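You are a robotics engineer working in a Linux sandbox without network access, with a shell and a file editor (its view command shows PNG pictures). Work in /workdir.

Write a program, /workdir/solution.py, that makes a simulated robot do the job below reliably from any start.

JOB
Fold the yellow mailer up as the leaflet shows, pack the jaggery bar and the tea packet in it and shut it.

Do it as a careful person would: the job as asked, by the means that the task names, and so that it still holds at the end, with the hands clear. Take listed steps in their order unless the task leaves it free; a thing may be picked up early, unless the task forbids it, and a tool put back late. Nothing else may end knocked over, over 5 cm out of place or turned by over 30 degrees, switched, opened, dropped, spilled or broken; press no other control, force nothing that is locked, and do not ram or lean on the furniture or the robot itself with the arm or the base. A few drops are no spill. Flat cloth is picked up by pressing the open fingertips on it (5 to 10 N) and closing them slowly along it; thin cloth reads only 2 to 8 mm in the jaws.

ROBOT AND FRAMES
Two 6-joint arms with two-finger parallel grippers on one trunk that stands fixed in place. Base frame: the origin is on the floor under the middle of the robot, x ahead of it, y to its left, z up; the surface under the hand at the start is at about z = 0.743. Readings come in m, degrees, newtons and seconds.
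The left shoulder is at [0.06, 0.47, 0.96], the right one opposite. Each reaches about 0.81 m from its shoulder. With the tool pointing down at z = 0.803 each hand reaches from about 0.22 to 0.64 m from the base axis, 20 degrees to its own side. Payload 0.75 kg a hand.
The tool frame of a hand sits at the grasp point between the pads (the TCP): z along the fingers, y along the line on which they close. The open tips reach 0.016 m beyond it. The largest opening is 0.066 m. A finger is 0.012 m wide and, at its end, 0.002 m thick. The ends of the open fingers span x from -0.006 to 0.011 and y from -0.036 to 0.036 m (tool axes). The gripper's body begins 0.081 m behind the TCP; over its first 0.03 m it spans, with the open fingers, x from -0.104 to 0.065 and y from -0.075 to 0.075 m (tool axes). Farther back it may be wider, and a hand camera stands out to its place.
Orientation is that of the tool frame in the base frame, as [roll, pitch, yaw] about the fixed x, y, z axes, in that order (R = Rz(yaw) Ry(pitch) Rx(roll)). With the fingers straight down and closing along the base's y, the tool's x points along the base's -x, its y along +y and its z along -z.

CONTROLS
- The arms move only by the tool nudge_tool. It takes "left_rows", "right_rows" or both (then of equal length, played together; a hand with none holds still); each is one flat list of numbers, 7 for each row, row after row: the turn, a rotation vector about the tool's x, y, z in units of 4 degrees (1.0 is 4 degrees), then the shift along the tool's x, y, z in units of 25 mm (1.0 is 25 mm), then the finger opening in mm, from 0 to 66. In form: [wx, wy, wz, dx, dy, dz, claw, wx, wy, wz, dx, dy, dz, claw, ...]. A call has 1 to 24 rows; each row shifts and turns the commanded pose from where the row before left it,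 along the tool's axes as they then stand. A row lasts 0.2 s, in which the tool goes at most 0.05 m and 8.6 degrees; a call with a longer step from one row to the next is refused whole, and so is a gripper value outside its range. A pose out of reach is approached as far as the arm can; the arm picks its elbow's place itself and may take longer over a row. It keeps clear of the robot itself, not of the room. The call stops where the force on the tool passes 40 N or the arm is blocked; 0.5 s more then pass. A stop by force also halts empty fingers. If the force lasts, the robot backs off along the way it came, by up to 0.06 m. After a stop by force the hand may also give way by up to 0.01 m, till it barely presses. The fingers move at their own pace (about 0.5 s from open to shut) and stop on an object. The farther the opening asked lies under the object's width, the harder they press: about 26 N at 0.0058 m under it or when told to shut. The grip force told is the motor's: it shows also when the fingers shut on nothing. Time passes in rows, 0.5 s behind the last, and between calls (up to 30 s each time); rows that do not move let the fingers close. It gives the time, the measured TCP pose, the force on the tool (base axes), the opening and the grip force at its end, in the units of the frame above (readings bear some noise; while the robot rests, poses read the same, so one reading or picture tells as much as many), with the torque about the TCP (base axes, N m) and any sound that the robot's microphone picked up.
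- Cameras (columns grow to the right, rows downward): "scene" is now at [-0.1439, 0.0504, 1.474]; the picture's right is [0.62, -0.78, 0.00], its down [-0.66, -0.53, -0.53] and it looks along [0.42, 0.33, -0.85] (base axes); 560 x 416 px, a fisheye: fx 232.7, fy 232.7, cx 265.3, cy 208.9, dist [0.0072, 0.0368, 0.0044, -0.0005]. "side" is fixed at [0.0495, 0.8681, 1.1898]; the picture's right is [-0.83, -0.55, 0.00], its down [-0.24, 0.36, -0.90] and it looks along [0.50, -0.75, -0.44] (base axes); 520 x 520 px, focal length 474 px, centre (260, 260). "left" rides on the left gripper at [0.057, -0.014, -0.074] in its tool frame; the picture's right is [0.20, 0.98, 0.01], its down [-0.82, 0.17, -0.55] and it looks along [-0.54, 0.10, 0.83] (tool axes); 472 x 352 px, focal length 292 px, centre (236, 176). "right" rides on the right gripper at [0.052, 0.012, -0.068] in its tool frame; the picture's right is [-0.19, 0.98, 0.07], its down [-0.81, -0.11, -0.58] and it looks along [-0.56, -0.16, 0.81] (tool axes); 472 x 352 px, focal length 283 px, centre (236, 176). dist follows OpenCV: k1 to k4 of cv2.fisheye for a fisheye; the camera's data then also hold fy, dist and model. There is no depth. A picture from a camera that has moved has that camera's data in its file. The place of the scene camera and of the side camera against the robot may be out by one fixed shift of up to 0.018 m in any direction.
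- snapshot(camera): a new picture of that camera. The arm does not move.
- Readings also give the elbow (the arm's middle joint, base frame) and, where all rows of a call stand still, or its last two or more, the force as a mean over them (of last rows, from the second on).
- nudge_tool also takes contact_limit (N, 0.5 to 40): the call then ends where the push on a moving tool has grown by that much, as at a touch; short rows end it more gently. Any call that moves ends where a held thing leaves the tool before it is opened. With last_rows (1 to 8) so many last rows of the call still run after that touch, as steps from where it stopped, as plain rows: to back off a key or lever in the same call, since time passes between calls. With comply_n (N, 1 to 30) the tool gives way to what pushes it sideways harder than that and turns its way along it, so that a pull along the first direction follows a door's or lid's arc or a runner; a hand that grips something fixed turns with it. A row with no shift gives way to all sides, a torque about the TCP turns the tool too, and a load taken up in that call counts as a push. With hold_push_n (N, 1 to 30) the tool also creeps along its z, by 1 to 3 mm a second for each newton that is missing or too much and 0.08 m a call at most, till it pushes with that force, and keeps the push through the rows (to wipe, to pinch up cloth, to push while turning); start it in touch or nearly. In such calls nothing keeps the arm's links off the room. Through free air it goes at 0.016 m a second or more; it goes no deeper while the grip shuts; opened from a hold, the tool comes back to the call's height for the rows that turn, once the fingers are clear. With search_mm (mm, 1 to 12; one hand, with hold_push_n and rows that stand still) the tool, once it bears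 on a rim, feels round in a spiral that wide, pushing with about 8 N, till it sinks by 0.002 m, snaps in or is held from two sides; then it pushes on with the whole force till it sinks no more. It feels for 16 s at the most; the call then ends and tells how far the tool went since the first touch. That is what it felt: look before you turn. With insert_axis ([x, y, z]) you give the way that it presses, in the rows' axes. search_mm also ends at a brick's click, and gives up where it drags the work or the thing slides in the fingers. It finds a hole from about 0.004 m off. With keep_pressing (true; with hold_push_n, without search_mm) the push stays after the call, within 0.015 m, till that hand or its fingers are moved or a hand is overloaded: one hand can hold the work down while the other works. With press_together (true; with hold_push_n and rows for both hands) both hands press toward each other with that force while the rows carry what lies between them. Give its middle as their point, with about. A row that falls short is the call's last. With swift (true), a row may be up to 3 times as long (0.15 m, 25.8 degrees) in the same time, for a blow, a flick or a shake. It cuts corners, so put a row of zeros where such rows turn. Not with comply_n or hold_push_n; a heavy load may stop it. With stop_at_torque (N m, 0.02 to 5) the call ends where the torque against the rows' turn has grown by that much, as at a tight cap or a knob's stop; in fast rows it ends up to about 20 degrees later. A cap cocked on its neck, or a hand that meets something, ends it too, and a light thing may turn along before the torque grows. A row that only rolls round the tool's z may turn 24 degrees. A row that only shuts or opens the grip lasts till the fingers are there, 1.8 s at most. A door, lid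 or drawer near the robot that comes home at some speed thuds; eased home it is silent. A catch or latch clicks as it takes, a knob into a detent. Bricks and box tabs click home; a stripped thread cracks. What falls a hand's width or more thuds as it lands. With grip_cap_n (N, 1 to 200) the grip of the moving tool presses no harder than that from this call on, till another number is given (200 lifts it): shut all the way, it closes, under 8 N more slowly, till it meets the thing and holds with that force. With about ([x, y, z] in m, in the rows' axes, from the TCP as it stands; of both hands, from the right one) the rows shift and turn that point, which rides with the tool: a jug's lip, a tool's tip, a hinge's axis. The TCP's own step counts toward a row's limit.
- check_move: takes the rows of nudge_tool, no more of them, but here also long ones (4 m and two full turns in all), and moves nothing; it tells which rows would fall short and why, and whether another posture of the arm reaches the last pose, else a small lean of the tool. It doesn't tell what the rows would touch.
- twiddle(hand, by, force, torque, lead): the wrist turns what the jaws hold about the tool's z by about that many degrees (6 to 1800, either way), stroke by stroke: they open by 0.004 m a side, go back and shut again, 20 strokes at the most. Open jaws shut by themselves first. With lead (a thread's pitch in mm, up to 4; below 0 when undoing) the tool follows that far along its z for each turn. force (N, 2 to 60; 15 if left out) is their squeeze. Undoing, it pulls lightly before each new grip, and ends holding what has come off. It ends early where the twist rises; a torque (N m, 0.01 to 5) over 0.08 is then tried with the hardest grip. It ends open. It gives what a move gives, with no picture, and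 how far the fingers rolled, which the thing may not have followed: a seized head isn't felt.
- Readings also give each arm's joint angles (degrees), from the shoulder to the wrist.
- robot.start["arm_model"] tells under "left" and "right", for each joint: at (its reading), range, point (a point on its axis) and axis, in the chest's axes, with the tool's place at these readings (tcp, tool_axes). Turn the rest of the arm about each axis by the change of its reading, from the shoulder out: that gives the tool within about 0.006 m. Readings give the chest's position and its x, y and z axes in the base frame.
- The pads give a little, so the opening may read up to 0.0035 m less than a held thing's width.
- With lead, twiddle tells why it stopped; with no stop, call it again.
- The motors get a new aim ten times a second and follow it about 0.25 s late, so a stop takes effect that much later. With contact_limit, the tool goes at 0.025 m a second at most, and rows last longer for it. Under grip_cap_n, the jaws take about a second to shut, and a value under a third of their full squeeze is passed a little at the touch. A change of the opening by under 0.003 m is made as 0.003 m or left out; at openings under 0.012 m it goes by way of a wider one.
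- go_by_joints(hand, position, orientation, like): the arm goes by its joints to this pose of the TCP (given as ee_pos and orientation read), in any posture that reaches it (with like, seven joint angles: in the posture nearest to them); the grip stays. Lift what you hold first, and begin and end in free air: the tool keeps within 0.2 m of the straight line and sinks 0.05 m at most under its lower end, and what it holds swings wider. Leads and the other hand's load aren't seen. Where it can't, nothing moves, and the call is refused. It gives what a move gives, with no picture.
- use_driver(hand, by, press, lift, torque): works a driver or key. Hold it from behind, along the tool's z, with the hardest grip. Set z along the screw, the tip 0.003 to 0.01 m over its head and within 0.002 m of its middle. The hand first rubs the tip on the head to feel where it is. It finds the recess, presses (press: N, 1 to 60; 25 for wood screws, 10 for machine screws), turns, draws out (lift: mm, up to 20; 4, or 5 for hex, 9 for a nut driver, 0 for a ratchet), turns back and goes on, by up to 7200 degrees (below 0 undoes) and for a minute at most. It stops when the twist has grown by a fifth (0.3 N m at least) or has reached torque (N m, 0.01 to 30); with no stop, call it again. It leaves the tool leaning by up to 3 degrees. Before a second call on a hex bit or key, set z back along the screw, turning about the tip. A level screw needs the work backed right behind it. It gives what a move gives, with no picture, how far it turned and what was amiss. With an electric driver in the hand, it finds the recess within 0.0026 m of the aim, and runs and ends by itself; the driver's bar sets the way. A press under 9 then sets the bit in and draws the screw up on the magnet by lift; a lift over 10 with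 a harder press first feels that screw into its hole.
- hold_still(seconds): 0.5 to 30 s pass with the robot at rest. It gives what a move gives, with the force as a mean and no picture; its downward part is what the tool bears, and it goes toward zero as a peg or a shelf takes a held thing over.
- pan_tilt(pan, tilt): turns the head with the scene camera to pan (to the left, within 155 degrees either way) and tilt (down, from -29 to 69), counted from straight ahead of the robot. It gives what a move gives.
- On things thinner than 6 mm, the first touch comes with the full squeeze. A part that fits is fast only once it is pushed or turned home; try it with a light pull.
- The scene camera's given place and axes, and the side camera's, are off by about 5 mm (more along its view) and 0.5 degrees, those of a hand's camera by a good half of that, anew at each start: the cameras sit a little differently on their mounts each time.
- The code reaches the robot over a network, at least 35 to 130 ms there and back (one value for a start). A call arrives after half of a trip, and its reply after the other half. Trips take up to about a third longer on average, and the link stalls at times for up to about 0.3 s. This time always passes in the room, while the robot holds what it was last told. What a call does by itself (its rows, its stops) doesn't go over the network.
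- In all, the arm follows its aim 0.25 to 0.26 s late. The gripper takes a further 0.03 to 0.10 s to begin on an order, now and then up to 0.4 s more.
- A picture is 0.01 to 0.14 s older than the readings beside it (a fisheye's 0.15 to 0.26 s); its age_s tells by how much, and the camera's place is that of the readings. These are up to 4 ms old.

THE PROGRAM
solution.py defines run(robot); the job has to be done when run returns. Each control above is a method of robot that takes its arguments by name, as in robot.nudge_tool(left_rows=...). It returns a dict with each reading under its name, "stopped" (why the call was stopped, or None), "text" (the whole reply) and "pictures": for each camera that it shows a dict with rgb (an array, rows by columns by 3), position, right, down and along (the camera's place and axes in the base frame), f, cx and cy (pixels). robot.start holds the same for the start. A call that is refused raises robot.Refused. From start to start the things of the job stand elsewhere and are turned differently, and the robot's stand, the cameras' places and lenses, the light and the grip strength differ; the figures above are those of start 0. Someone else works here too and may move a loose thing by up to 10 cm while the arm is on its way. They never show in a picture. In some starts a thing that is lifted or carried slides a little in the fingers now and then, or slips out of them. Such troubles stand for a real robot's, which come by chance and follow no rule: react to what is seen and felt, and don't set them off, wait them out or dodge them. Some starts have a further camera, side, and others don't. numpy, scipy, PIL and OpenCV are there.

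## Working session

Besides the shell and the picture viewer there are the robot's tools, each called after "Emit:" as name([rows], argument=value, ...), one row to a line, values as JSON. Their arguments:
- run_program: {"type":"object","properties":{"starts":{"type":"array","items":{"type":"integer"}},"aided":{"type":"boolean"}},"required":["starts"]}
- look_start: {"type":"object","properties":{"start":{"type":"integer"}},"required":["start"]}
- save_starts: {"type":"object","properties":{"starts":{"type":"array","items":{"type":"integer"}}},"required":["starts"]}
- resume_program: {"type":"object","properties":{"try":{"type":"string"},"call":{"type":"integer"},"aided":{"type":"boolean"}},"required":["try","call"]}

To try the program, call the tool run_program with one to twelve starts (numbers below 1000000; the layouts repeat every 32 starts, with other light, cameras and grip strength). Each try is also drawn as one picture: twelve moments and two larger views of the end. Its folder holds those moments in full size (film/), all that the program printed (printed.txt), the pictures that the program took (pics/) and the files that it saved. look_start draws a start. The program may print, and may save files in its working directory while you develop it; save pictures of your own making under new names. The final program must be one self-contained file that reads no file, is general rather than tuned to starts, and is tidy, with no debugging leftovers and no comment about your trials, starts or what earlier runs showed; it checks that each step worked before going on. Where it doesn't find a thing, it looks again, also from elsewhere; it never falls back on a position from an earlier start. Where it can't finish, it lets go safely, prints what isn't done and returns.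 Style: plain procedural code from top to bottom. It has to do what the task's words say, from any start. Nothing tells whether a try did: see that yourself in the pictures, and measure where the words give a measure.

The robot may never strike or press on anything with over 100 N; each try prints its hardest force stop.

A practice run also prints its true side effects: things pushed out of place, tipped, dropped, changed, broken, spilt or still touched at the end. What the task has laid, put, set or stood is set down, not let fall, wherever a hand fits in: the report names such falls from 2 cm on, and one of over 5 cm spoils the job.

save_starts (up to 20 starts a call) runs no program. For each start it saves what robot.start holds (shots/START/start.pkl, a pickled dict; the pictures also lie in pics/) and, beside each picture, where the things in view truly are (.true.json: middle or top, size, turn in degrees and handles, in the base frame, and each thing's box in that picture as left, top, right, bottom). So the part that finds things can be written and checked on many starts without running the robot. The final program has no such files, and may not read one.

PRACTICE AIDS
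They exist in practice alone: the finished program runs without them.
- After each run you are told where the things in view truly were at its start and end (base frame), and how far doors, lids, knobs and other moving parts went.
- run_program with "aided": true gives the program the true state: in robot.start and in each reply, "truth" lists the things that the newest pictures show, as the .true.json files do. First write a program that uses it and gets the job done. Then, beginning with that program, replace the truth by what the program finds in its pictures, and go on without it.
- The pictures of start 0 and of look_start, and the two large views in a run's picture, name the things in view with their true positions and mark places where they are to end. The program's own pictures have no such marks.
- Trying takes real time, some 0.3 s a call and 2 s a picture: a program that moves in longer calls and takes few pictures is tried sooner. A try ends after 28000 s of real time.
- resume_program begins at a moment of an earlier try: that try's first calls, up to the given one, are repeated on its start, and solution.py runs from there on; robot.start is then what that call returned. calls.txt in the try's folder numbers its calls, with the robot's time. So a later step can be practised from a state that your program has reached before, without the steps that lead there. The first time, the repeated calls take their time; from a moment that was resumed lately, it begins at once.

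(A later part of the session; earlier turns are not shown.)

```bash
cd /workdir; cat src/d_plan.py src/e_see.py src/h_run.py
```

```text
# ---------------------------------------------------------------- keeping clear

FINGER_BALLS = np.array([[3, 1, -3, 4], [1.5, 4, -15, 8], [0, 7, -30, 12], [-3, 11, -47, 16], [-3, 15, -70, 22]])
BODY_BALLS = np.array([[-10, y, -108, 25] for y in (-56, -28, 0, 28, 56)]
                      + [[53, 0, -98, 22], [-88, 0, -135, 32], [-50, 0, -145, 28]]
                      + [[0, 0, z, 36] for z in (-150, -185, -220)])
PLATFORM_EDGE, PLATFORM_TOP = 165.0, 90.0


def build_sheets():
    grid = np.mgrid[-124:300:7, -231:232:7].reshape(2, -1).T.astype(float)
    sheets = {}
    for name, (_, _, _, outline) in PANELS.items():
        inside = [p for p in grid if cv2.pointPolygonTest(outline[:, :2].astype(np.float32), tuple(p), False) > 0]
        sheets[name] = np.vstack([RIMS[name][0]] + [(*p, CARD / 2) for p in inside])
    return sheets


SHEETS = build_sheets()


def mailer_points(box, folds):
    return np.vstack([apply(T, SHEETS[name]) for name, T in panel_frames(box, folds).items()])


def arm_balls(hand, postures, opening):
    """Centres (posture by ball) and radii of balls that cover the hand and the forearm."""
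    tip, _, joints = chain(hand, np.atleast_2d(postures) + arms[hand]["offsets"])
    finger = FINGER_BALLS + [0, opening / 2, 0, 0]
    balls = np.vstack([finger, finger * [1, -1, 1, 1], BODY_BALLS])
    on_hand = balls[:, :3] @ np.swapaxes(tip[:, :3, :3], 1, 2) + tip[:, None, :3, 3]
    on_forearm = np.linspace(joints[:, 3], joints[:, 2], 7, axis=1)[:, 1:]
    return apply(arms[hand]["base"], np.concatenate([on_hand, on_forearm], 1)), np.r_[balls[:, 3], [32] * 6]


def platform_gap(centres, radii):
    beyond = np.maximum(centres[..., [0, 2]] - [PLATFORM_EDGE, PLATFORM_TOP], 0)
    return (np.linalg.norm(beyond, axis=-1) - radii).min()


def plan_path(hand, goal, opening):
    """Postures that lead to `goal` clear of the mailer, the other arm, the robot and the things on the table."""
    things = cKDTree(np.vstack([mailer_points(state["box"], state["folds"]), state["obstacles"]]))
    other = OTHER[hand]
    other_centres, other_radii = arm_balls(other, arms[other]["q"], arms[other]["opening"])

    def gaps(postures):
        centres, radii = arm_balls(hand, postures, max(opening, arms[hand]["opening"]))
        apart = np.linalg.norm(centres[:, :, None] - other_centres, axis=-1) - radii[:, None] - other_radii
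        return np.minimum([(things.query(centres, distance_upper_bound=60)[0] - radii).min() - 18, apart.min() - 30,
                           (centres[..., 2] - radii).min() - 20, platform_gap(centres, radii) - 30], 0)

    def ways_out(q):
        T = pose_at(hand, q)
        home = unit((shoulder(hand) - T[:3, 3]) * [1, 1, 0])
        shifts = [-60 * T[:3, 2], -140 * T[:3, 2], 70 * UP, 150 * UP, 100 * home + 50 * UP, 130 * home + 150 * UP,
                  (0, 130 * SIDE[hand], 60), 100 * home + (290 - T[2, 3]) * UP]
        return [p for p in (joints_for(hand, frame(shift) @ T, q) for shift in shifts) if joint_margin(p) > 2]

    start = arms[hand]["q"]
    outs, ins = ways_out(start), ways_out(goal)
    nodes = [start, goal, *outs, *ins]
    allowed = [gaps(start) - 2, gaps(goal) - 2]
    checked = {}

    def intrusion(a, b):
        if (a, b) not in checked:
            count = int(np.degrees(np.abs(nodes[b] - nodes[a]) @ [1, 1, 1, 0.3, 0.4, 0.2]) / 3) + 2
            limit = np.min([np.zeros(4)] + [allowed[i] for i in (a, b) if i < 2], axis=0)
            checked[a, b] = max((limit - gaps(np.linspace(nodes[a], nodes[b], count))).max(), 0)
        return checked[a, b]

    firsts = [[]] + [[2 + i] for i in range(len(outs))]
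    lasts = [[]] + [[2 + len(outs) + i] for i in range(len(ins))]
    paths = sorted(([0, *a, *b, 1] for a in firsts for b in lasts),
                   key=lambda path: sum(np.linalg.norm(nodes[b] - nodes[a]) for a, b in zip(path, path[1:])))
    clear = next((path for path in paths if not any(intrusion(a, b) for a, b in zip(path, path[1:]))), None)
    best = clear or min(paths, key=lambda path: sum(intrusion(a, b) for a, b in zip(path, path[1:])))
    if not clear: say('  no clear path', hand, [round(intrusion(a, b)) for a, b in zip(best, best[1:])]) #D
    return [nodes[i] for i in best[1:]]


def densely(poses):
    dense = poses[:1]
    for A, B in zip(poses, poses[1:]):
        count = int(np.linalg.norm(A[:3, :3] - B[:3, :3]) / 0.25 + np.linalg.norm(A[:3, 3] - B[:3, 3]) / 60) + 1
        dense += [blend(A, B, i / count) for i in range(1, count)] + [B]
    return np.array(dense)


def follow(hand, poses):
    """The postures in which the arm follows closely spaced poses best, and their margin in degrees."""
    options = [(q, min(joint_margin(q), (50 - np.degrees(np.abs(np.diff(q, axis=0)).max(initial=0))) / 2))
               for q in postures_for(hand, poses)]
    return max(options, key=lambda option: min(option[1], 10))


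def travel(hand, poses, opening):
    """Go through free air to the first of the poses, ready for the rest of them."""
    postures, margin = follow(hand, densely(poses))
    if margin < 0:
        raise Trouble("a pose is out of the %s arm's reach" % hand)
    for _ in range(2):
        if not play({hand: joint_steps(hand, plan_path(hand, postures[0], opening), opening)}, free=True):
            return
    raise Trouble("the %s arm was stopped on its way" % hand)


def find_place(tasks, near, folds=None):
    """The place for the mailer nearest to `near` at which the hands can follow their ways: (hand, way) pairs."""
    things = cKDTree(state["obstacles"])
    card = mailer_points(np.eye(4), {**state["folds"], **(folds or {})})[::3]
    tasks = [(hand, densely([point[0] for point in way]), max(point[1] for point in way)) for hand, way in tasks]

    def room(box, least):
        points = apply(box, card)
        margin = min(things.query(points, distance_upper_bound=40)[0].min() - 12, platform_gap(points, 10),
                     on_table(apply(box, PANELS["floor"][3])).min() - 5)
        for hand, poses, opening in tasks:
            if margin > least:
                postures, spare = follow(hand, box @ poses)
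                margin = min(margin, spare)
            if margin > least:
                centres, radii = arm_balls(hand, postures, opening)
                margin = min(margin, platform_gap(centres, radii) - 22,
                             (things.query(centres, distance_upper_bound=60)[0] - radii).min() - 5)
        return margin

    best = (None, -90.0)
    shifts = np.mgrid[-160:161:20, -300:301:20, -60:61:10].reshape(3, -1).T
    for x, y, heading in shifts[np.argsort(np.linalg.norm(shifts * [1, 1, 2.5], axis=1))]:
        box = flat_frame(near[0, 3] + x, near[1, 3] + y, heading_of(near) + heading)
        best = max(best, (box, room(box, best[1])), key=lambda option: option[1])
        if best[1] >= 8:
            break
    state['room'] = best[1] #D
    return best[0]


def on_table(points):
    """How far points lie inside the table's edges."""
    return (state["edges"][:, 2] - points[:, :2] @ state["edges"][:, :2].T).min(axis=1)


# ---------------------------------------------------------------- pictures

TABLE_GUESS = frame((0, 0, -741))
PIXEL = 3.0

# What is not known of the cameras and arms: a camera's shift and turn; for a hand also six joint offsets and
# the shift and turn of the arm's foot. These are the sizes to be expected.
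HAND_SPREAD = np.array([3, 3, 6, 0.3, 0.3, 0.3] + [2] * 6 + [4, 4, 9, 0.5, 0.5, 0.5])
SPREADS = {"scene": np.array([12, 12, 14, 0.5, 0.5, 0.5]), "left": HAND_SPREAD, "right": HAND_SPREAD}


def stated_place(picture):
    u, _, vt = np.linalg.svd(np.column_stack([picture["right"], picture["down"], picture["along"]]))
    return frame(np.array(picture["position"]) * 1000, u @ vt)


def from_above(picture):
    """The head's picture as a plain camera at the same place would take it, looking straight down."""
    placed = stated_place(picture)
    x, y, height = apply(TABLE_GUESS, placed[:3, 3])
    lens = height / PIXEL, np.array([720 - y, 1000 - x]) / PIXEL
    R = np.array([[0.0, -1, 0], [-1, 0, 0], [0, 0, -1]])
    seen = rays(lens, pixel_grid((300, 450))) @ R.T @ placed[:3, :3]
    angle = np.arccos(seen[..., 2])
    if picture.get("model") == "fisheye":
        radius = angle * np.polyval([*picture["dist"][::-1], 1], angle ** 2)
    else:
        radius = np.tan(np.minimum(angle, 1.4))
    focal = [picture["f"], picture.get("fy", picture["f"])]
    source = unit(seen[..., :2]) * radius[..., None] * focal + [picture["cx"], picture["cy"]]
    rgb = cv2.remap(np.float32(picture["rgb"]), np.float32(source), None, cv2.INTER_CUBIC)
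    return np.maximum(rgb, 0), lens, frame((x, y, height), R)


def pixel_grid(shape, step=1):
    return np.mgrid[:shape[0]:step, :shape[1]:step][::-1].transpose(1, 2, 0) + (step - 1) / 2


def rays(lens, pixels):
    return unit(np.concatenate([(pixels - lens[1]) / lens[0], np.ones(pixels.shape[:-1] + (1,))], -1))


def project(lens, T, points):
    seen = (points - T[:3, 3]) @ T[:3, :3]
    return lens[1] + lens[0] * seen[..., :2] / np.maximum(seen[..., 2:], 0.05 * np.linalg.norm(seen, axis=-1)[..., None])


def on_plane(lens, T, pixels, height=0.0):
    along = rays(lens, pixels) @ T[:3, :3].T
    return T[:3, 3] + along * (height - T[2, 3]) / np.minimum(along[..., 2:], -0.02)


def sample(image, pixels):
    return map_coordinates(image, [pixels[..., 1], pixels[..., 0]], order=1, mode="nearest")


def arm_with(hand, errors):
    foot = frame(shoulder(hand))
    return dict(base=TABLE_GUESS @ foot @ small_move(errors[12:]) @ inverse(foot), offsets=np.radians(errors[6:12]))


def place_of(view, errors=None):
    camera = view["camera"]
    errors = state["errors"][camera] if errors is None else errors
    if camera == "scene":
        return view["placed"] @ small_move(errors)
    arm = arm_with(camera, errors)
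    tip = arm["base"] @ chain(camera, view["joints"][camera] + arm["offsets"])[0]
    return tip @ arms[camera]["mount"] @ small_move(errors)


def make_view(camera, picture):
    """A picture with its colours set against the table's, and the arms as they stand in it."""
    if camera == "scene":
        rgb, lens, placed = from_above(picture)
    else:
        rgb, placed = np.float32(picture["rgb"]), None
        lens = picture["f"], np.array([picture["cx"], picture["cy"]]) - 0.5
    view = dict(camera=camera, lens=lens, placed=placed, joints={hand: read_joints(hand) for hand in HANDS},
                openings={hand: width(hand) for hand in HANDS})
    soft = cv2.GaussianBlur(rgb, (0, 0), 0.8) + 4
    if camera not in state["table colour"]:
        spots = on_plane(lens, place_of(view), pixel_grid(rgb.shape))
        near = (np.abs(spots[..., :2] - [430, 100]) < [170, 450]).all(axis=-1)
        tints = soft[near] / soft[near][:, 1:2]
        state["table colour"][camera] = np.median(tints[tints[:, 2] > 0.62 * tints[:, 0]], axis=0)
    red, green, blue = np.moveaxis(soft / state["table colour"][camera], -1, 0)
    warm, cold = np.log(red / green), np.log(blue / green)
    view.update(warm=warm, cold=cold, light=green, glow=(red + green) / 2 - blue,
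                yellow=np.clip((warm / 2 - cold - 0.35) / 0.3, 0, 1) * np.clip(warm / 0.1, 0, 1))
    view['rgb'] = rgb #D
    return view


def take(camera):
    return make_view(camera, call("snapshot", camera=camera)["pictures"][camera])


def arm_depth(view, margin=3):
    """For each pixel, how far off it may meet one of the arms."""
    T, shape = place_of(view), view["yellow"].shape
    along = rays(view["lens"], pixel_grid(shape, 4)) @ T[:3, :3].T
    depth = np.full(along.shape[:2], 1e4)
    for hand in HANDS:
        centres, radii = arm_balls(hand, view["joints"][hand], view["openings"][hand])
        for centre, radius in zip(centres[0] - T[:3, 3], radii):
            distance = np.linalg.norm(centre)
            radius += distance / 100 + (0 if hand == view["camera"] else margin)
            if distance > radius + 12:
                hit = along @ centre > np.sqrt(distance ** 2 - radius ** 2)
                depth[hit] = np.minimum(depth[hit], distance - radius)
    return cv2.resize(depth, None, fx=4, fy=4, interpolation=cv2.INTER_NEAREST)[:shape[0], :shape[1]]


# ---------------------------------------------------------------- finding the mailer

def facing_frames(frames, T):
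    """The panels' frames, moved to the face that the camera at T sees."""
    frames = np.array(list(frames.values()))
    normals = frames[:, :3, 2]
    above = np.einsum("ij,ij->i", T[:3, 3] - frames[:, :3, 3], normals) > CARD / 2
    frames[:, :3, 3] += normals * np.where(above, CARD / 2, -CARD / 2)[:, None]
    return frames


def silhouette(view, T, frames):
    mask = np.zeros(view["yellow"].shape, np.uint8)
    for F, (_, _, _, outline) in zip(facing_frames(frames, T), PANELS.values()):
        cv2.fillConvexPoly(mask, np.int32(project(view["lens"], T, apply(F, outline)) * 16), 1, shift=4)
    return mask


def rim_at(frames, T, chosen, out=0.0):
    F = facing_frames(frames, T)[RIM_PANELS[chosen]]
    return np.einsum("nij,nj->ni", F[:, :3, :3], (RIM_POINTS + out)[chosen]) + F[:, :3, 3]


def find_edges(view, T, frames, reach):
    """Where the yellow ends, within `reach` of each rim point that should lie on the mailer's outline."""
    lens, everything = view["lens"], np.arange(len(RIM_POINTS))
    points = rim_at(frames, T, everything)
    pixels, distance = project(lens, T, points), np.linalg.norm(points - T[:3, 3], axis=1)
    along, out = (project(lens, T, rim_at(frames, T, everything, step)) - pixels
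                  for step in (np.cross(RIM_OUTWARDS, UP), RIM_OUTWARDS))
    normals = unit(along[:, ::-1] * [1, -1])
    normals *= np.sign((normals * out).sum(axis=1))[:, None]
    mask = cv2.morphologyEx(silhouette(view, T, frames), cv2.MORPH_CLOSE, np.ones((3, 3))).astype(float)
    size = np.array(mask.shape[::-1])
    free = np.max([sample(mask, pixels + normals * k) for k in (2.5, 4, 6)], axis=0) < 0.3
    chosen = everything[free & ((pixels > 4) & (pixels < size - 5)).all(axis=1) & ((points - T[:3, 3]) @ T[:3, 2] > 50)]
    pixels, normals, scale = pixels[chosen], normals[chosen], distance[chosen] / lens[0]

    span = np.clip(reach / scale, 2.5, 45)
    steps = np.arange(-span.max(initial=3), span.max(initial=3) + 0.1, 0.5)
    window = np.arange(-3, 3.1, 0.5)
    lines = pixels[:, None] + normals[:, None] * np.r_[steps[0] + window[:6], steps, steps[-1] + window[7:]][:, None]
    profile = np.lib.stride_tricks.sliding_window_view(sample(view["yellow"], lines), len(window), axis=1)
    fall = profile @ -window / window[7:].sum() * (np.abs(steps) <= span[:, None])
    best = (fall - 0.3 * np.abs(steps) / span[:, None]).argmax(axis=1)
    found = pixels + normals * steps[best, None]
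    for _ in range(2):
        glow = sample(view["glow"], found[:, None] + normals[:, None] * window[:, None])
        level = np.clip((glow - glow[:, -1:]) / np.maximum(glow[:, :1] - glow[:, -1:], 1), 0, 1)
        found = found + normals * (level.mean(axis=1, keepdims=True) - 0.5) * 6.5
    good = ((sample(view["yellow"], found - 3 * normals) > 0.7) & (sample(view["yellow"], found + 4 * normals) < 0.3)
            & (sample(view["arms"], found + normals) > distance[chosen]) & ((found > 3) & (found < size - 4)).all(axis=1))
    expected = (sample(view["arms"], pixels) > distance[chosen]).sum()
    return dict(chosen=chosen[good], found=found[good], normals=normals[good] * scale[good, None], expected=expected)


def fit(views, spreads, reaches, noise=6.0):
    """Adjust the box's place, folds and cameras named in `spreads` till the outline lies on the pictures' edges.
    Returns for each view the share of the outline that fits, and its length."""
    now = {"box": np.array([*state["box"][:2, 3], heading_of(state["box"])]), **state["errors"],
           **{name: np.array([angle]) for name, angle in state["folds"].items()}}
    owners = [name for name in spreads for _ in now[name]]
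    sigma = np.concatenate([np.broadcast_to(spreads[name], now[name].shape) for name in spreads])
    x = np.concatenate([now[name] for name in spreads])
    expected = np.where([name in SPREADS for name in owners], 0, x)

    def model(x):
        values = {**now, **dict(zip(spreads, np.split(x, np.cumsum([len(now[name]) for name in spreads]))))}
        return values, panel_frames(flat_frame(*values["box"]), {name: values[name][0] for name in PANELS})

    def misses(view, edge, values, frames):
        T = place_of(view, values[view["camera"]])
        off = project(view["lens"], T, rim_at(frames, T, edge["chosen"])) - edge["found"]
        return (off * edge["normals"]).sum(axis=1)

    for view in views:
        view["arms"] = arm_depth(view)
    for reach in reaches:
        values, frames = model(x)
        edges = [find_edges(view, place_of(view, values[view["camera"]]), frames, reach) for view in views]
        base = [misses(view, edge, values, frames) for view, edge in zip(views, edges)]
        columns = []
        for owner, step in zip(owners, np.eye(len(x)) * 0.01):
            moved = model(x + step)
            columns.append(np.concatenate([b * 0 if owner in SPREADS and owner != view["camera"] else
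                                           misses(view, edge, *moved) - b for view, edge, b in zip(views, edges, base)]))
        J, r, change = np.array(columns).T * 100, np.concatenate(base), np.zeros(len(x))
        for scale in np.geomspace(reach, reach / 5, 6):
            weights = 1 / (1 + ((r + J @ change) / scale) ** 2) / noise ** 2
            change = -np.linalg.solve(J.T * weights @ J + np.diag(sigma ** -2.0),
                                      J.T @ (weights * r) + (x - expected) / sigma ** 2)
        x = x + change
    values, frames = model(x)
    state["box"] = flat_frame(*values["box"])
    state["folds"] = {name: float(values[name][0]) for name in PANELS}
    state["errors"] = {name: values[name] for name in SPREADS}
    for view, edge in zip(views, edges): view['edge'] = edge; view['res'] = misses(view, edge, values, frames) #D
    counts = [(np.abs(misses(view, edge, values, frames)) < 3).sum() for view, edge in zip(views, edges)]
    return np.array([(count / max(edge["expected"], 1), 5 * count) for count, edge in zip(counts, edges)])


def evidence(view):
    """1 where the picture is yellow, -1 where it is not, 0 where an arm may be in the way."""
    return np.float32(np.where(view["yellow"] > 0.5, 1, np.where(arm_depth(view) < 1e4, 0, -1)))


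def search_box(view, turns):
    """Slide and turn the mailer's outline over the view from above to where it covers the yellow best."""
    T, votes, found = place_of(view), cv2.copyMakeBorder(evidence(view), *[40] * 4, cv2.BORDER_CONSTANT), []
    for angle in turns:
        box = state["box"] @ flat_frame(0, 0, angle)
        mask = silhouette(view, T, panel_frames(box, state["folds"]))
        x, y, w, h = cv2.boundingRect(mask)
        _, score, _, corner = cv2.minMaxLoc(cv2.matchTemplate(votes, np.float32(mask[y:y + h, x:x + w]), cv2.TM_CCORR))
        before, after = on_plane(view["lens"], T, np.array([(x, y), np.subtract(corner, 40)]))
        found.append((score, frame(after - before) @ box))
    state["box"] = max(found, key=lambda option: option[0])[1]


def search_folds(views, choices):
    """Try each named fold at its angles, and keep those at which the mailer covers the yellow best."""
    sights = [(view, place_of(view), evidence(view)) for view in views]

    def cover(folds):
        frames = panel_frames(state["box"], folds)
        return sum(votes[silhouette(view, T, frames) > 0].sum()
                   * (np.linalg.norm((T - state["box"])[:3, 3]) / view["lens"][0]) ** 2 for view, T, votes in sights)

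    for name, angles in choices.items():
        folds = state["folds"]
        folds[name] = float(max([folds[name], *angles], key=lambda a: cover({**folds, name: a}) - 3 * abs(a - folds[name])))




def begin(robot):
    state.clear()
    state.update({"robot": robot, "reading": robot.start, "box": flat_frame(380, 100, 0), "table colour": {},
                  "folds": {name: 0.0 for name in PANELS}, "errors": {name: 0 * SPREADS[name] for name in SPREADS}})
    for hand in HANDS:
        picture = robot.start["pictures"].get(hand) or call("snapshot", camera=hand)["pictures"][hand]
        arms[hand] = dict(arm_with(hand, state["errors"][hand]), opening=min(66.0, width(hand)),
                          mount=inverse(read_pose(hand)) @ stated_place(picture))
        forget_aim(hand)
```

```bash
cd /workdir; cat src/f_ops.py src/g_job.py
```

```text
# ---------------------------------------------------------------- handling the mailer

# A way is a list of waypoints (pose, opening[, push]) in the mailer's frame.
PAD_MIDDLE = 3.1
FRONT, BACK = (-1, 0), (1, 0)


def axes(pointing, closing):
    z = unit(pointing)
    x = unit(np.cross(closing, z))
    return np.column_stack([x, np.cross(z, x), z])


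def at(point, R, y=0.0):
    """The pose that puts the fingers' end, or the place y along the jaws' line, at a point."""
    return frame(np.asarray(point, float) - R @ [PAD_MIDDLE, y, 0], R)


def raised(T, height):
    return frame((0, 0, height)) @ T


def backed(T, distance):
    return T @ frame((0, 0, -distance))


def swing(crease, outward, radius, angle, lift=0.0):
    """A point of a panel that is folded up by `angle`; `lift` counts from its middle towards its inner face."""
    c, s = cos_sin(angle)
    return np.array([*crease, CARD / 2]) + np.array([*outward, 0]) * (radius * c - lift * s) + UP * (radius * s + lift * c)


def inward(outward, angle):
    return swing((0, 0), outward, 0, angle, 1) - UP * CARD / 2


def width(hand):
    return state["reading"][hand + "_width"] * 1000


def approach(hand, way):
    travel(hand, [state["box"] @ point[0] for point in way], way[0][1])


def work(hand, way, speed=100, **options):
    box = state["box"]
    return move(hand, [(box @ T, opening, *(box[:3, :3] @ p for p in push)) for T, opening, *push in way],
                speed, **options)


def grip(hand, opening, cap=200, push=(0, 0, 0)):
    arms[hand]["opening"] = opening
    return move(hand, [(arms[hand]["goal"], opening, push)], grip_cap_n=cap)


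def withdraw(hand, distance=90, height=30):
    T, opening = arms[hand]["goal"], arms[hand]["opening"]
    move(hand, [(raised(T, height / 2), opening), (backed(raised(T, height), distance), opening)], free=True)


def let_go(hand, distance=60, opening=24):
    grip(hand, opening)
    withdraw(hand, distance, 10)


def pin_way(point, R, press):
    T = raised(at(point, R), 5 * abs(R[2, 0]))
    return [(raised(T, 30), 66), (raised(T, 6), 66), (T, 66), (T, 66, -press * UP)]


def pin(hand, way):
    """Hold the mailer down with the ends of the open fingers."""
    approach(hand, way)
    work(hand, way[1:2], free=True)
    settle(hand, 2)
    work(hand, way[2:], 20)


def pry(hand, crease, outward, depth, angle, flip, cap=10, press=17):
    """Tip a flat panel up: one finger bears down at the crease, the other squeezes the edge and swings it."""
    outward = np.array([*outward, 0.0])
    edge = np.array([*crease, 0]) + outward * depth

    def swung(a):
        c, s = cos_sin(a)
        return axes(outward * s - UP * c, flip * (outward * c + UP * s))

    def by_edge(gap, height):
        return at(edge + outward * gap + UP * height, swung(-7), flip * 33)

    approach(hand, [(by_edge(3.5, 35), 66)])
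    work(hand, [(by_edge(3.5, 5), 66)], free=True)
    settle(hand)
    work(hand, [(by_edge(3.5, 1), 66), (by_edge(-2, 0), 66, -3 * outward - 2 * UP)], 8)
    toe = apply(inverse(state["box"]) @ pose(hand), (PAD_MIDDLE, flip * 33, 0))
    heel = toe - 66 * outward + CARD * UP
    work(hand, [(at(heel, swung(-2.5), -flip * 33), 66, -6 * UP)])
    work(hand, [(at(heel, swung(-2.5), -flip * 33), 66, -press * UP)])
    grip(hand, 0, cap, -press * UP)
    work(hand, [(at(heel, swung(a), -flip * 33), 0, -press * UP) for a in [*range(-2, 6), *np.linspace(6, angle, 12)]])
    st(f'pried w{width(hand):.1f}', hand) #D
    opening = 66 if width(hand) > depth - 8 else 0
    grip(hand, opening, push=-6 * UP)
    T = arms[hand]["goal"]
    move(hand, [(T, opening), (backed(T, 12), opening), (raised(backed(T, 20), 60), opening)], free=True)


def carry(hand, goal, height=8):
    held = inverse(state["box"]) @ arms[hand]["goal"]
    way = [raised(blend(state["box"], goal, t) @ held, height) for t in np.linspace(0, 1, 5)] + [goal @ held]
    move(hand, [(T, 0) for T in way])
    state["box"] = goal


# ---------------------------------------------------------------- the folds

def fork_at(angle, y):
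    """The left hand's open jaws round the lid's wing, one finger under it."""
    tilt, opening = np.interp(angle, (0, 45), (56, 76)), np.interp(angle, (0, 40), (50, 30))
    R = axes(attitude(-90, tilt, 0)[:, 2], inward(BACK, angle))
    return at(swing((HALF_DEPTH, y), BACK, 135, angle, -CARD / 2), R, -opening / 2), opening


def lift_back():
    approach("left", [(raised(fork_at(0, 146)[0], 60), 50)])
    pin("right", pin_way((-15, -60, CARD), attitude(80, 50, 0), 27))
    see() #D
    work("left", [(raised(fork_at(0, 146)[0], 3), 50)], free=True)
    settle("left")
    work("left", [fork_at(0, 144), fork_at(0, 124)], 20)
    work("left", [(*fork_at(a, np.interp(a, (3, 50), (124, 80))), 2 * inward(BACK, a))
                  for a in (3, 6, 10, 15, 20, 30, 40, 50, 60, 70, 80)], 70)
    st('forked', 'left') #D
    work("left", [fork_at(a, 80) for a in (70, 60, 50, 40, 35)] + [fork_at(35, 160)], free=True)
    withdraw("right", 0)


def pusher_at(angle, y=72, push=0):
    radius = np.interp(angle, (100, 120, 140, 155), (135, 100, 68, 52))
    R = attitude(-90, np.interp(angle, (100, 160), (72, 45)), 0)
    point = swing((HALF_DEPTH, y), BACK, radius, angle, -3 - 3 * abs(cos_sin(angle)[0]))
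    return at(point, R), 0, push * inward(BACK, angle)


def crease_back(start):
    pin("right", pin_way((0, -180, CARD), attitude(80, 45, 0), 27))
    approach("left", [pusher_at(start - 10, 165)])
    work("left", [pusher_at(start - 10)], free=True)
    work("left", [pusher_at(a, push=np.interp(a, (100, 140, 174), (2, 6, 20))) for a in np.linspace(start, 174, 15)], 70)
    call("hold_still", seconds=12)
    work("left", [pusher_at(a) for a in range(170, 75, -10)] + [pusher_at(80, 170)], 80, free=True)


def chisel_at(angle, radius, push=0, opening=24):
    """The left hand's lower finger under the front wall."""
    R = attitude(0, 90 - max(angle, 48), -90)
    point = swing((-HALF_DEPTH, -45), FRONT, radius, angle, -CARD / 2)
    return at(point + UP, R, -np.sign(R[0, 1]) * max(opening, CARD) / 2), opening, push * inward(FRONT, max(angle, 30))


def lift_front():
    approach("left", [(raised(chisel_at(0, 74)[0], 35), 24)])
    pin("right", pin_way((-5, -80, CARD), attitude(80, 52, 0), 36))
    see() #D
    work("left", [(raised(chisel_at(0, 74)[0], 4), 24)], free=True)
    settle("left")
    work("left", [(chisel_at(0, 72)[0], 24, -1.5 * UP), (chisel_at(0, 56)[0], 24, (2, 0, -1.5))], 15)
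    work("left", [chisel_at(a, np.interp(a, (0, 50), (56, 52)), 4) for a in np.linspace(4, 50, 11)], 40)
    work("left", [chisel_at(45, 44, 2), chisel_at(42, 34, 1), chisel_at(46, 34, 2, 8)], 30)
    grip("left", 0)
    st(f'pinched w{width("left"):.1f}', 'left') #D
    withdraw("right", 130)
    work("left", [(chisel_at(a, 34, 0, 0)[0], 0, -3 * UP) for a in range(55, 106, 10)])
    work("left", [chisel_at(a, 34, 0, 0) for a in range(100, 59, -10)])


def hold_way(side, lean, y=38):
    """The jaws go round the front wall, leaning in its plane towards that side, and stand it upright."""
    s, (c, n) = SIDE[side], cos_sin(lean)

    def on_wall(angle, radius):
        pointing = -c * (swing((0, 0), FRONT, 1, angle) - UP * CARD / 2) - [0, s * n, 0]
        return at(swing((-HALF_DEPTH, s * y), FRONT, radius, angle), axes(pointing, -s * inward(FRONT, angle)))

    start = max(state["folds"]["front"], 51)
    return [(on_wall(start, 90), 34), (on_wall(start, 36), 34)] + [(on_wall(a, 36), 0) for a in np.linspace(start, 91, 4)]


def hold_front(hand, way):
    approach(hand, way)
    settle(hand, 2)
    work(hand, way[1:2], 60, free=True)
    grip(hand, 0)
    work(hand, way[2:])


def tuck_way():
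    """The jaws take the tuck flap from the left and roll it forwards."""
    def on_tuck(angle):
        tuck = panel_frames(np.eye(4), {**state["folds"], "tuck": angle})["tuck"]
        return at(apply(tuck, (TUCK_CREASE + 38, 60, CARD / 2)), axes((0, -1, 0), -tuck[:3, 2]))

    start = state["folds"]["tuck"]
    angles = [*np.linspace(start, 126, 11)[1:], *np.linspace(126, 62, 4)]
    return [(backed(on_tuck(start), 45), 44), (on_tuck(start), 44)] + [(on_tuck(a), 0) for a in angles]


def crease_tuck(hand, way):
    approach(hand, way)
    work(hand, way[1:2], free=True)
    grip(hand, 0)
    work(hand, way[2:12])
    snap('scene'); st(f'tuck w{width(hand):.1f}', hand) #D
    work(hand, way[12:])
    let_go(hand, 60, 34)


def tilted_with_lid(T, angle):
    lids = [panel_frames(np.eye(4), {**state["folds"], "lid": a})["lid"] for a in (angle, state["folds"]["lid"])]
    return lids[0] @ inverse(lids[1]) @ T


def ear_way(side, wall):
    """Open jaws come from the side; one finger ploughs the ear round till both press it flat on its wall."""
    s, out = SIDE[side], {"front": -1, "back": 1}[wall]
    lean, start = state["folds"][wall], min(state["folds"]["%s %s ear" % (side, wall)], 0) - 25

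    def finger(angle, radius, height, opening=66):
        c, n = cos_sin(angle)
        R = attitude(-90 * s, np.interp(height, (16, 42), (54, 70)), 0) if out > 0 else attitude(-90 * s, 50, 180)
        point = swing((out * HALF_DEPTH, s * (EAR_CREASE + radius * c)), (out, 0), height,
                      lean if height < 20 else 90, radius * n)
        return at(point, R, -out * np.sign(R[0, 1]) * opening / 2), opening

    if wall == "back":
        way = [finger(a, 46, 14) for a in (start, 0, 20, 40, 60, 80, 100, 70)]
        way += [finger(35, 46, 19), finger(35, 40, 42), finger(60, 38, 42), finger(80, 36, 42)]
    else:
        way = [finger(a, 38, 42) for a in (start, 0, 20, 40, 60, 80)]
    return [(backed(way[0][0], 45), 66), *way, finger(100, 35, 42, 58), finger(120, 36, 42, 48),
            finger(140, 38, 42, 36), (finger(170, 30, 42, 10)[0], 14)]


def wing_way(side):
    s = SIDE[side]
    lid = panel_frames(np.eye(4), state["folds"])["lid"]
    R = axes(attitude(-90 * s, 68, 0)[:, 2], -s * lid[:3, 2])

    def finger(angle, radius, opening=66):
        c, n = cos_sin(angle)
        point = apply(lid, (LID_CREASE + 48, s * (WING_CREASE + radius * c), CARD / 2 + radius * n + 5 * max(n, 0) ** 4))
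        return at(point, R, -s * opening / 2), opening

    way = [finger(a, 42) for a in range(-25, 96, 20)]
    return [(backed(way[0][0], 45), 66), *way, finger(110, 38, 58), finger(125, 38, 48), finger(140, 38, 36),
            (finger(170, 30, 10)[0], 14)]


def fold_flap(hand, way):
    approach(hand, way)
    work(hand, way[1:2], free=True)
    work(hand, way[2:-1], 50)
    st('ploughed', hand) #D
    work(hand, way[-1:], 25)
    grip(hand, 0, 20)
    st(f'flap shut w{width(hand):.1f}', hand) #D


def leave_flap(hand, way):
    shut = way[-1][0]
    work(hand, [(shut, 40), (backed(shut, 25), 66), (backed(shut, 75), 66)], 70, free=True)


def roller_at(side, outer, over, tilt, opening, push=0, reach=46):
    """A finger's end on the inner side wall, which has been rolled `over` the outer wall's top."""
    s = SIDE[side]
    folds = {side + " outer": outer, side + " top": over / 3, side + " inner": over * 2 / 3}
    inner = panel_frames(np.eye(4), folds)[side + " inner"]
    R = rot_x(-s * np.radians(tilt)) @ attitude(0, np.interp(outer, (0, 60), (0, 24)), 0)
    return at(apply(inner, (0, s * (INNER_CREASE + reach), 0)), R, -s * opening / 2), opening, push * inner[:3, 2]


def roll_way(side):
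    under = [(raised(roller_at(side, 0, 0, 50, 0, reach=reach)[0], height), 0)
             for reach, height in ((80, 20), (72, 4), (54, 4))]
    return under + [roller_at(side, *row) for row in (
        (10, 0, 55, 0, 1), (25, 0, 60, 0, 2), (40, 0, 60, 0, 2), (55, 5, 55, 0, 2), (70, 10, 45, 0, 2),
        (85, 15, 35, 0, 3), (90, 30, 28, 15, 4), (90, 50, 18, 35, 5, 48), (90, 70, 8, 55, 5, 50), (90, 90, 0, 66, 5, 51),
        (90, 105, 0, 66, 5, 50), (90, 120, 0, 64, 5, 50), (90, 135, 0, 54, 5, 51), (90, 150, 0, 44, 3, 56),
        (90, 160, 0, 36, 2, 64))]


def roll_side(hand, side):
    way, holder = roll_way(side), OTHER[hand]
    approach(hand, way)
    held = arms[holder]["goal"]
    move(holder, [(raised(held, 28), 0)])
    work(hand, way[1:3], 50, free=True)
    move(holder, [(held, 0)], 50)
    work(hand, way[3:], 50)
    st(f'rolled w{width(hand):.0f}', hand) #D
    def astride(height, opening, push=0):
        return at((0, SIDE[side] * 88.5, height), way[-1][0][:3, :3]), opening, -push * UP

    work(hand, [astride(9, 14)], 20)
    work(hand, [astride(9, 0), astride(16, 0)], 10, grip_cap_n=200)
    st(f'shut w{width(hand):.1f}', hand) #D
    grip(hand, 0, 14)
    for height in (10, 6):
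        work(hand, [astride(height, 0, 20)], 20)
        snap('scene'); st(f'down w{width(hand):.1f}', hand) #D
    work(hand, [astride(8, 0)])
    grip(hand, 36)
    work(hand, [(backed(astride(8, 0)[0], 85), 36)], free=True)


def closer_at(angle, push=0):
    """Both fingers' ends on the lid's outer face."""
    lid = panel_frames(np.eye(4), {"back": 90, "lid": angle})["lid"]
    R = attitude(180, np.interp(angle, (-30, 90), (72, 35)), 0)
    return at(apply(lid, (LID_CREASE + 92, 0, -3)), R), 66, push * lid[:3, 2]


def steerer_at(lid, angle, radius=42, push=0):
    """Both fingers' ends on the tuck flap's outer face."""
    tuck = panel_frames(np.eye(4), {"back": 90, "lid": lid, "tuck": angle})["tuck"]
    return at(apply(tuck, (TUCK_CREASE + radius, 0, -2)), attitude(0, 55, 0)), 66, push * tuck[:3, 2]


def stow_way(height, lean, flip):
    """Down into the mailer, tipped forwards so that the hand passes under the tuck flap and clears the lid."""
    R = rot_y(np.radians(-10)) @ rot_z(flip * np.pi / 2) @ attitude(0, lean, 0)
    return [(at(point, R), 0) for point in ((-60, 0, 120), (-15, 0, 100), (-12, 0, 60), (14, 0, height + 14), (17, 0, height))]
```

```bash
cd /workdir; cat dev/e3_053.py; echo ------; cat dev/build.py dev/b.sh dev/o.sh dev/dbg.py dev/cal1.py dev/x.py dev/ns.py dev/vis.py dev/lay.py dev/dry.py
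```

```text
def park(hand):
    travel(hand,[frame((330,SIDE[hand]*300+100,200),attitude(-45*SIDE[hand],10,0))],40)
def main():
    see();crease_tuck('left',tuck_way());see(tuck=62);st('tuck')
    a=wing_way('left');fold_flap('left',a);work('left',[(tilted_with_lid(a[-1][0],l),0) for l in range(-5,-51,-9)]);call('hold_still',seconds=4);a=[(tilted_with_lid(a[-1][0],l),0) for l in(-45,-35,-24)];work('left',a);see(Lw=172,lid=-24)
    let_go('right',110);see(F=88)
    b=wing_way('right');fold_flap('right',b);see(Rw=172)
    leave_flap('left',a);leave_flap('right',b);see(Lw=100,Rw=105);st('wings');park('right')
    hold_front('left',hold_way('right',0,25));carry('left',flat_frame(360,50,90));let_go('left',80);park('left');see();level=3
    for n in('jaggery bar','tea packet'):
        t=TRUTH[n];P=flat_frame(*np.array(t['centre'][:2])*1000,t['yaw']);h=t['size'][2]*1000;top=t['centre'][2]*1000-742.5+h/2
        opts=[]
        for lean in(0,20,-20):
          for f in(1,-1):
            for a in(0,180):
                G=P@at((0,0,top-11),attitude(a,lean,0));w=stow_way(level+h-11+4.5,lean,f)
                opts.append((min(follow('right',densely([G,raised(G,110)]+[state['box']@p[0] for p in w]))[1],8)-abs(lean)/10,G,w))
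        m,G,w=max(opts,key=lambda o:o[0])
        travel('right',[raised(G,60),G],66);snap('right');settle('right',1.5);move('right',[(G,66)],60,free=True);grip('right',0,5);w0=width('right')
        move('right',[(raised(G,110),0)]);work('right',w[:3],free=True);settle('right',2);work('right',w[3:],40);st(f'in {w0:.1f} {width("right"):.1f}','right');snap('side')
        o=width('right')+8;grip('right',o);work('right',[(p[0],o) for p in w[-2::-1]],60,free=True);snap('scene');st('out');say(apply(inverse(state['box']),np.array(TRUTH[n]['centre'])*1000-[0,0,742.5]));see();level+=h
    R=attitude(0,55,0)
    approach('left',[closer_at(a) for a in(state['folds']['lid']-12,0,45,90)]);settle('left',2)
    approach('right',[(at((-80,0,90),R),66)]);work('right',[(at((-48,0,76),R),66)],free=True);settle('right',1.5);work('right',[(at((-48,0,69),R),66,-14*UP)],20)
    work('left',[closer_at(a,2) for a in range(-27,46,9)],50);snap('scene');st('half','left','right');see('side',lid=45)
    t=state['folds']['tuck']
    if state['folds']['lid']<35: return
    work('right',[(at((-48,0,73),R),66),(at((-100,0,76),R),66),(at((-100,0,135),R),66),steerer_at(45,t-15)],free=True);st('around');settle('right',1.5)
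    work('right',[steerer_at(45,a,push=2) for a in np.linspace(t,118,5)],30);snap('side','right');st('steered','left','right')
    for l,a,r in((52,116,42),(58,113,42),(63,110,40),(67,107,37)):
        box=state['box'];tr={}
        for h,(T,o,p) in(('left',closer_at(l,3)),('right',steerer_at(l,a,r,3))): tr[h]=line_steps(h,[(box@T,o,box[:3,:3]@p)],100)
        play(tr);st(l,'left','right')
    snap('side','right');state['folds'].update(lid=67,tuck=105)
    work('right',[(at((-90,0,80),R),66),(at((-90,0,45),R),66),(at((-66,0,45),R),66)],free=True);st('off','left')
    for a,p in((76,3),(84,4),(90,5),(90,15)):
        work('left',[closer_at(a,p)],30);st(a,'left')
    call('hold_still',seconds=15);work('left',[closer_at(90),closer_at(86)],10);st('eased');withdraw('left',60,40);withdraw('right',60,0);snap('side','right');st('free');call('hold_still',seconds=30);snap('scene');st('later')
------
import sys,glob,pickle,base64
# build.py experiment.py [run call]
s=''.join(open(f).read() for f in sorted(glob.glob('/workdir/src/*.py')))
if len(sys.argv)>1:
    R=''
    if len(sys.argv)>2:
        n=int(sys.argv[3]);e=pickle.load(open(glob.glob(f'/workdir/runs/{sys.argv[2]}*/log.pkl')[0],'rb'))[n]
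        R=base64.b64encode(pickle.dumps(dict(arms=e['arms'],state=e['state'],n=n))).decode()
    s+=f'RESUME={R!r}\n'+open('/workdir/dev/dbg.py').read()+''.join(open('/workdir/dev/'+f).read() for f in sys.argv[1].split(','))
open('/workdir/solution.py','w').write(s.rstrip()+'\n')
compile(s,'solution.py','exec')
#!/bin/sh
cd /workdir && python3 dev/build.py cal1.py,x.py,$1 $2 $3 && cd dev && python3 dry.py $2 $3
#!/bin/sh
cat $(/workdir/dev/last.sh)/out.txt | sed 's/ t0 |//; s/ w[0-9]* f\[[^]]*\]//; s/  */ /g'
import pickle
np.set_printoptions(precision=1,suppress=True,linewidth=220)
DRY=False;OUT=[];LOG=[];TRUTH={};FRESH=set()
def say(*a): OUT.append(" ".join(str(x) for x in a))
SHORT={'front wall':'F','back wall':'B','lid':'lid','tuck flap':'tuck','left outer wall':'Lo','left wall top':'Lt','left inner wall':'Li','right outer wall':'Ro','right wall top':'Rt','right inner wall':'Ri','left front ear':'Lfe','left back ear':'Lbe','right front ear':'Rfe','right back ear':'Rbe','left lid wing':'Lw','right lid wing':'Rw'}
LONG={v:'yellow mailer '+k for k,v in SHORT.items()}
def _note(r,name):
    FRESH.clear()
    for t in r.get('truth',[]): TRUTH[t['name']]=t; FRESH.add(t['name'])
    import copy
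    LOG.append(dict(tag=name,arms=copy.deepcopy(arms),state=copy.deepcopy({k:v for k,v in state.items() if k not in('robot','reading','views')}),**r))
    if r['stopped']: say('  STOP',len(LOG)-1,r['stopped'][:100])
    for l in r['text'].split('\n'):
        if 'sound' in l or 'heard' in l or 'click' in l: say('  HEARD',len(LOG)-1,l)
_call=call
def call(name,**a):
    r=_call(name,**a);_note(r,name)
    if r['stopped'] and ('force' in r['stopped'] or 'blocked' in r['stopped']): raise RuntimeError('guard')
    if 'out of reach' in r['text']: say(r['text'][r['text'].index('out of reach')-11:][:200]);raise RuntimeError('reach')
    return r
def ang(n): return TRUTH[LONG[n]]['now'] if LONG[n] in TRUTH else np.nan
def true_frame():
    loc={'':(0,0),' back wall':(59,0),' front wall':(-59,0),' left outer wall':(0,93.3),' right outer wall':(0,-93.3)}
    ks=[k for k in loc if 'yellow mailer'+k in FRESH]
    A=np.array([complex(*loc[k]) for k in ks]);B=np.array([complex(*TRUTH['yellow mailer'+k]['pivot' if k else 'centre'][:2]) for k in ks])*1000
    a=np.angle(((B-B.mean())*np.conj(A-A.mean())).sum()+3000*np.exp(1j*np.radians(TRUTH['yellow mailer']['yaw']+90)));c=B.mean()-A.mean()*np.exp(1j*a)
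    return flat_frame(c.real,c.imag,np.degrees(a))
def st(tag='',*hands):
    s=''
    if TRUTH:
        M=true_frame();D=inverse(state.get('box',M))@M
        s=f"M{D[:2,3]} {heading_of(D):.1f} t{TRUTH['yellow mailer']['tilt']} | "+' '.join(f"{v}={ang(v):.0f}" for v in LONG if LONG[v] in FRESH and abs(ang(v))>0.5)
    else: M=state['box']
    say(len(LOG)-1,tag,*[f"{h[0]}{(inverse(M)@pose(h))[:3,3]} f{(M[:3,:3].T@force(h)).round().astype(int)}" for h in hands],s)
def snap(*cams):
    for c in cams: call('snapshot',camera=c)
def run(robot):
    begin(robot)
    if RESUME:
        import base64
        d=pickle.loads(base64.b64decode(RESUME));arms.update(d['arms']);state.update(d['state']);LOG.extend([None]*d['n'])
    _note(robot.start,'start')
    try: main()
    except Exception:
        import traceback,sys; say(*[f'{f.name}:{f.lineno}' for f in traceback.extract_tb(sys.exc_info()[2])],repr(sys.exc_info()[1]))
    finally:
        pickle.dump(LOG,open('log.pkl','wb')); open('out.txt','w').write('\n'.join(OUT)+'\n')
array=np.array
def use_cal():
    arms['left'].update({'base': array([[   0.99997781,    0.00339616,   -0.00573026,    7.35710496],
       [  -0.00339593,    0.99999423,    0.00004933,   -0.80525651],
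       [   0.00573039,   -0.00002987,    0.99998358, -745.01685802],
       [   0.        ,    0.        ,    0.        ,    1.        ]]), 'offsets': array([ 0.00790297,  0.00011889,  0.00274055, -0.0331042 ,  0.02170625,  0.02026105]), 'mount': array([[  0.17646177,  -0.7811902 ,  -0.5988348 ,  46.90632174],
       [  0.98258578,   0.10383487,   0.1540893 , -17.1154972 ],
       [ -0.05819312,  -0.61559743,   0.78590926, -84.95802482],
       [  0.        ,   0.        ,   0.        ,   1.        ]])});forget_aim('left')
    arms['right'].update({'base': array([[   0.99996504,   -0.00275049,   -0.00789698,    9.04767537],
       [   0.00265991,    0.99993082,   -0.01145814,    8.02335739],
       [   0.00792795,    0.01143674,    0.99990317, -739.98088161],
       [   0.        ,    0.        ,    0.        ,    1.        ]]), 'offsets': array([-0.02370952,  0.00541435,  0.00215125,  0.06027705,  0.02061431, -0.05307855]), 'mount': array([[ -0.2058934 ,  -0.76250071,  -0.61335191,  44.2112325 ],
       [  0.97315474,  -0.09366794,  -0.21022885,  19.08034125],
       [  0.10284823,  -0.64017105,   0.7613168 , -89.32719935],
       [  0.        ,   0.        ,   0.        ,   1.        ]])});forget_aim('right')
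PN={'F':'front','B':'back','lid':'lid','tuck':'tuck',**{a+k:s+' '+v for a,s in zip('LR',HANDS) for k,v in dict(o='outer',t='top',i='inner',fe='front ear',be='back ear',w='wing').items()}}
def see(cam='scene',**dry):
    if DRY and state.get('seen')==len(RESUME): state['folds'].update({PN[k]:v for k,v in dry.items()});return
    snap(cam);state['box']=true_frame();state['seen']=len(RESUME) if DRY else -1
    state['folds'].update({PN[k]:v for k,v in dry.items()});state['folds'].update({PN[k]:ang(k) for k in PN if LONG[k] in FRESH})
def prep():
    state['folds']={**{n:0. for n in PANELS},**state['folds']};state['obstacles']=np.array([[389.,-300,20]]);state['edges']=np.array([[-1,0,-235.]])
import glob,pickle,sys
exec(''.join(open(f).read() for f in sorted(glob.glob('/workdir/src/*.py'))))
from PIL import Image, ImageDraw
np.set_printoptions(precision=1,suppress=True,linewidth=220)
def load(run): return pickle.load(open(glob.glob(f'/workdir/runs/{run}*/log.pkl')[0],'rb'))
from lay import *
import types,time
def overlay(view,sc=1):
    T=place_of(view);im=Image.fromarray((np.clip(view['rgb']/255,0,1)**.7*255).astype('u1'));im=im.resize((im.width*sc,im.height*sc),Image.BICUBIC);d=ImageDraw.Draw(im)
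    for F,p in zip(facing_frames(panel_frames(state['box'],state['folds']),T),PANELS.values()):
        uv=(project(view['lens'],T,apply(F,p[3]))+.5)*sc;d.polygon([tuple(x) for x in uv.clip(-3000,3000)],outline=(255,0,0))
    if 'edge' in view:
        for p in (view['edge']['found']+.5)*sc: d.ellipse((p[0]-1,p[1]-1,p[0]+1,p[1]+1),fill=(0,0,255))
    return im
def sheet(ims,cols,out='/tmp/m.png'):
    w=max(i.width for i in ims);h=max(i.height for i in ims);M=Image.new('RGB',(w*cols,h*-(-len(ims)//cols)))
    for k,i in enumerate(ims): M.paste(i,(k%cols*w,k//cols*h))
    M.save(out)
SHORT={'front wall':'front','back wall':'back','lid':'lid','tuck flap':'tuck',**{s+' '+a:s+' '+b for s in HANDS for a,b in {'outer wall':'outer','wall top':'top','inner wall':'inner','front ear':'front ear','back ear':'back ear','lid wing':'wing'}.items()}}
def tframe(tr):
    loc={'':(0,0),' back wall':(59,0),' front wall':(-59,0),' left outer wall':(0,93.3),' right outer wall':(0,-93.3)}
    ks=[k for k in loc if 'yellow mailer'+k in tr]
    A=np.array([complex(*loc[k]) for k in ks]);B=np.array([complex(*tr['yellow mailer'+k]['pivot' if k else 'centre'][:2]) for k in ks])*1000
    a=np.angle(((B-B.mean())*np.conj(A-A.mean())).sum()+3000*np.exp(1j*np.radians(tr['yellow mailer']['yaw']+90)));c=B.mean()-A.mean()*np.exp(1j*a)
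    return flat_frame(c.real,c.imag,np.degrees(a))
def tfolds(tr): return {v:tr['yellow mailer '+k]['now'] for k,v in SHORT.items() if 'yellow mailer '+k in tr}
def err(M): D=inverse(M)@state['box'];return np.r_[(state['box']-M)[:2,3],heading_of(D)]
from ns import *
import json
def truth(s):
    tr={}
    for c in('scene','left','right','side'):
        try:
            d=json.load(open(f'/workdir/shots/{s}/pics/000_{c}.true.json'))
            for t in (d if isinstance(d,list) else d['things']): tr[t['name']]=t
        except FileNotFoundError: pass
    return tr
if __name__=='__main__':
  P=rim_points(np.eye(4),{})[0][::4]
  for s in range(32):
    tr=truth(s);m=tr['yellow mailer'];n=tr.get('napkin');a,b=[np.array(tr[k]['centre']) for k in('tea packet','jaggery bar')];t=tr.get('parcel tray',dict(centre=(a+b)/2,size=[.127,.191],yaw=90+np.degrees(np.arctan2(*(a-b)[1::-1]))))
    T=flat_frame(t['centre'][0]*1000,t['centre'][1]*1000,t['yaw']);hs=np.array(t['size'][:2])*500
    o=[]
    for x,h in((340,0),(400,0),(400,-15),(400,20)):
        for y in range(400,-10,-10):
            Q=apply(inverse(T)@flat_frame(x,y,h),P)[:,:2]
            if np.linalg.norm(np.maximum(np.abs(Q)-hs,0),axis=1).min()<15: break
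        o.append(y+10)
    print(s,(np.array(m['centre'][:2])*1000).astype(int),int(m['yaw']+90),'tray',T[:2,3].astype(int),int(t['yaw']),o,n and (np.array(n['centre'][:2])*1000).astype(int))
def obstacles(s):
    tr=truth(s);a,b=[np.array(tr[k]['centre']) for k in('tea packet','jaggery bar')]
    tr.setdefault('parcel tray',dict(centre=(a+b)/2,size=[.127,.191,.012],yaw=90+np.degrees(np.arctan2(*(a-b)[1::-1]))))
    P=[np.array([(675+z*.3,y,z) for y in range(-200,500,12) for z in range(0,300,12)])]
    for k in('parcel tray','tea packet','jaggery bar'):
        t=tr[k];h=np.array(t['size'])*500
        P.append(apply(flat_frame(t['centre'][0]*1000,t['centre'][1]*1000,t['yaw']),np.mgrid[-h[0]:h[0]:14j,-h[1]:h[1]:14j,2:2*h[2]+3:2j].reshape(3,-1).T))
    return np.vstack(P)
# dry.py run call : run solution.py against ideal kinematics, report reach / collisions
import sys,col,pickle,glob,numpy as np
from scipy.spatial.transform import Rotation
g={};exec(compile(open('/workdir/solution.py').read(),'solution.py','exec'),g)
e=col.load(sys.argv[1])[int(sys.argv[2])]
class Fake:
    start={k:v for k,v in e.items() if k not in('tag','arms','state')};Refused=ValueError;t=0
    def __getattr__(s,n): return lambda **a: dict(g['state']['reading'],stopped=None,text='')
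cur={};seen={}
def play(tracks,free=False,**o):
    st,arms=g['state'],g['arms'];r=st['reading']=dict(st['reading']);n=max(map(len,tracks.values()));Fake.t+=n*.2+.7
    import traceback;where='/'.join(f'{f.name}:{f.lineno}' for f in traceback.extract_stack()[:-1] if f.filename=='solution.py' and f.name not in('run','main','move','travel'))
    for h in g['HANDS']: cur.setdefault(h,(arms[h]['goal'],arms[h]['opening']))
    for i in range(n):
        for h,s in tracks.items():
            q,w,p=s[min(i,len(s)-1)]
            if np.abs(q-arms[h]['q']).max()>.45: seen[(where,h,'jump')]=-np.degrees(np.abs(q-arms[h]['q']).max())
            arms[h].update(q=q,opening=w,push=np.array(p),goal=g['pose_at'](h,q));cur[h]=(arms[h]['goal'],w)
            T=g['chain'](h,q)[0];r[h+'_ee_pos']=(T[:3,3]-16*T[:3,2])/1000;r[h+'_orientation']=Rotation.from_matrix(T[:3,:3]).as_euler('xyz',degrees=True)
            r[h+'_joint angles']=np.insert(np.degrees(q),2,0);r[h+'_width']=w/1000
        if i%2==0 or i==n-1:
          for h in tracks:
            B=st['box'];I=col.inverse(B);O=cur[col.OTHER[h]]
            for k,d in col.check(h,I@cur[h][0],cur[h][1],st.get('folds',{}),(I@O[0],O[1]),boxes=((round(B[0,3]),round(B[1,3]),round(col.heading_of(B))),)).items():
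                if 'other' in k and d>18: continue
                seen[(where,h,k)]=min(d,seen.get((where,h,k),99))
g['play']=play;g['DRY']=True
import os;os.chdir('/tmp');g['run'](Fake())
out={}
for (w,h,k),d in seen.items(): out.setdefault((w,h[0]),[]).append(f'{k} {d:.0f}')
for k,v in out.items(): print(*k,'; '.join(v).replace('left ','L').replace('right ','R'))
if 'Error' in g['OUT'][-1] or 'Trouble' in g['OUT'][-1]: print(g['OUT'][-1])
print('dry time',int(Fake.t))
```

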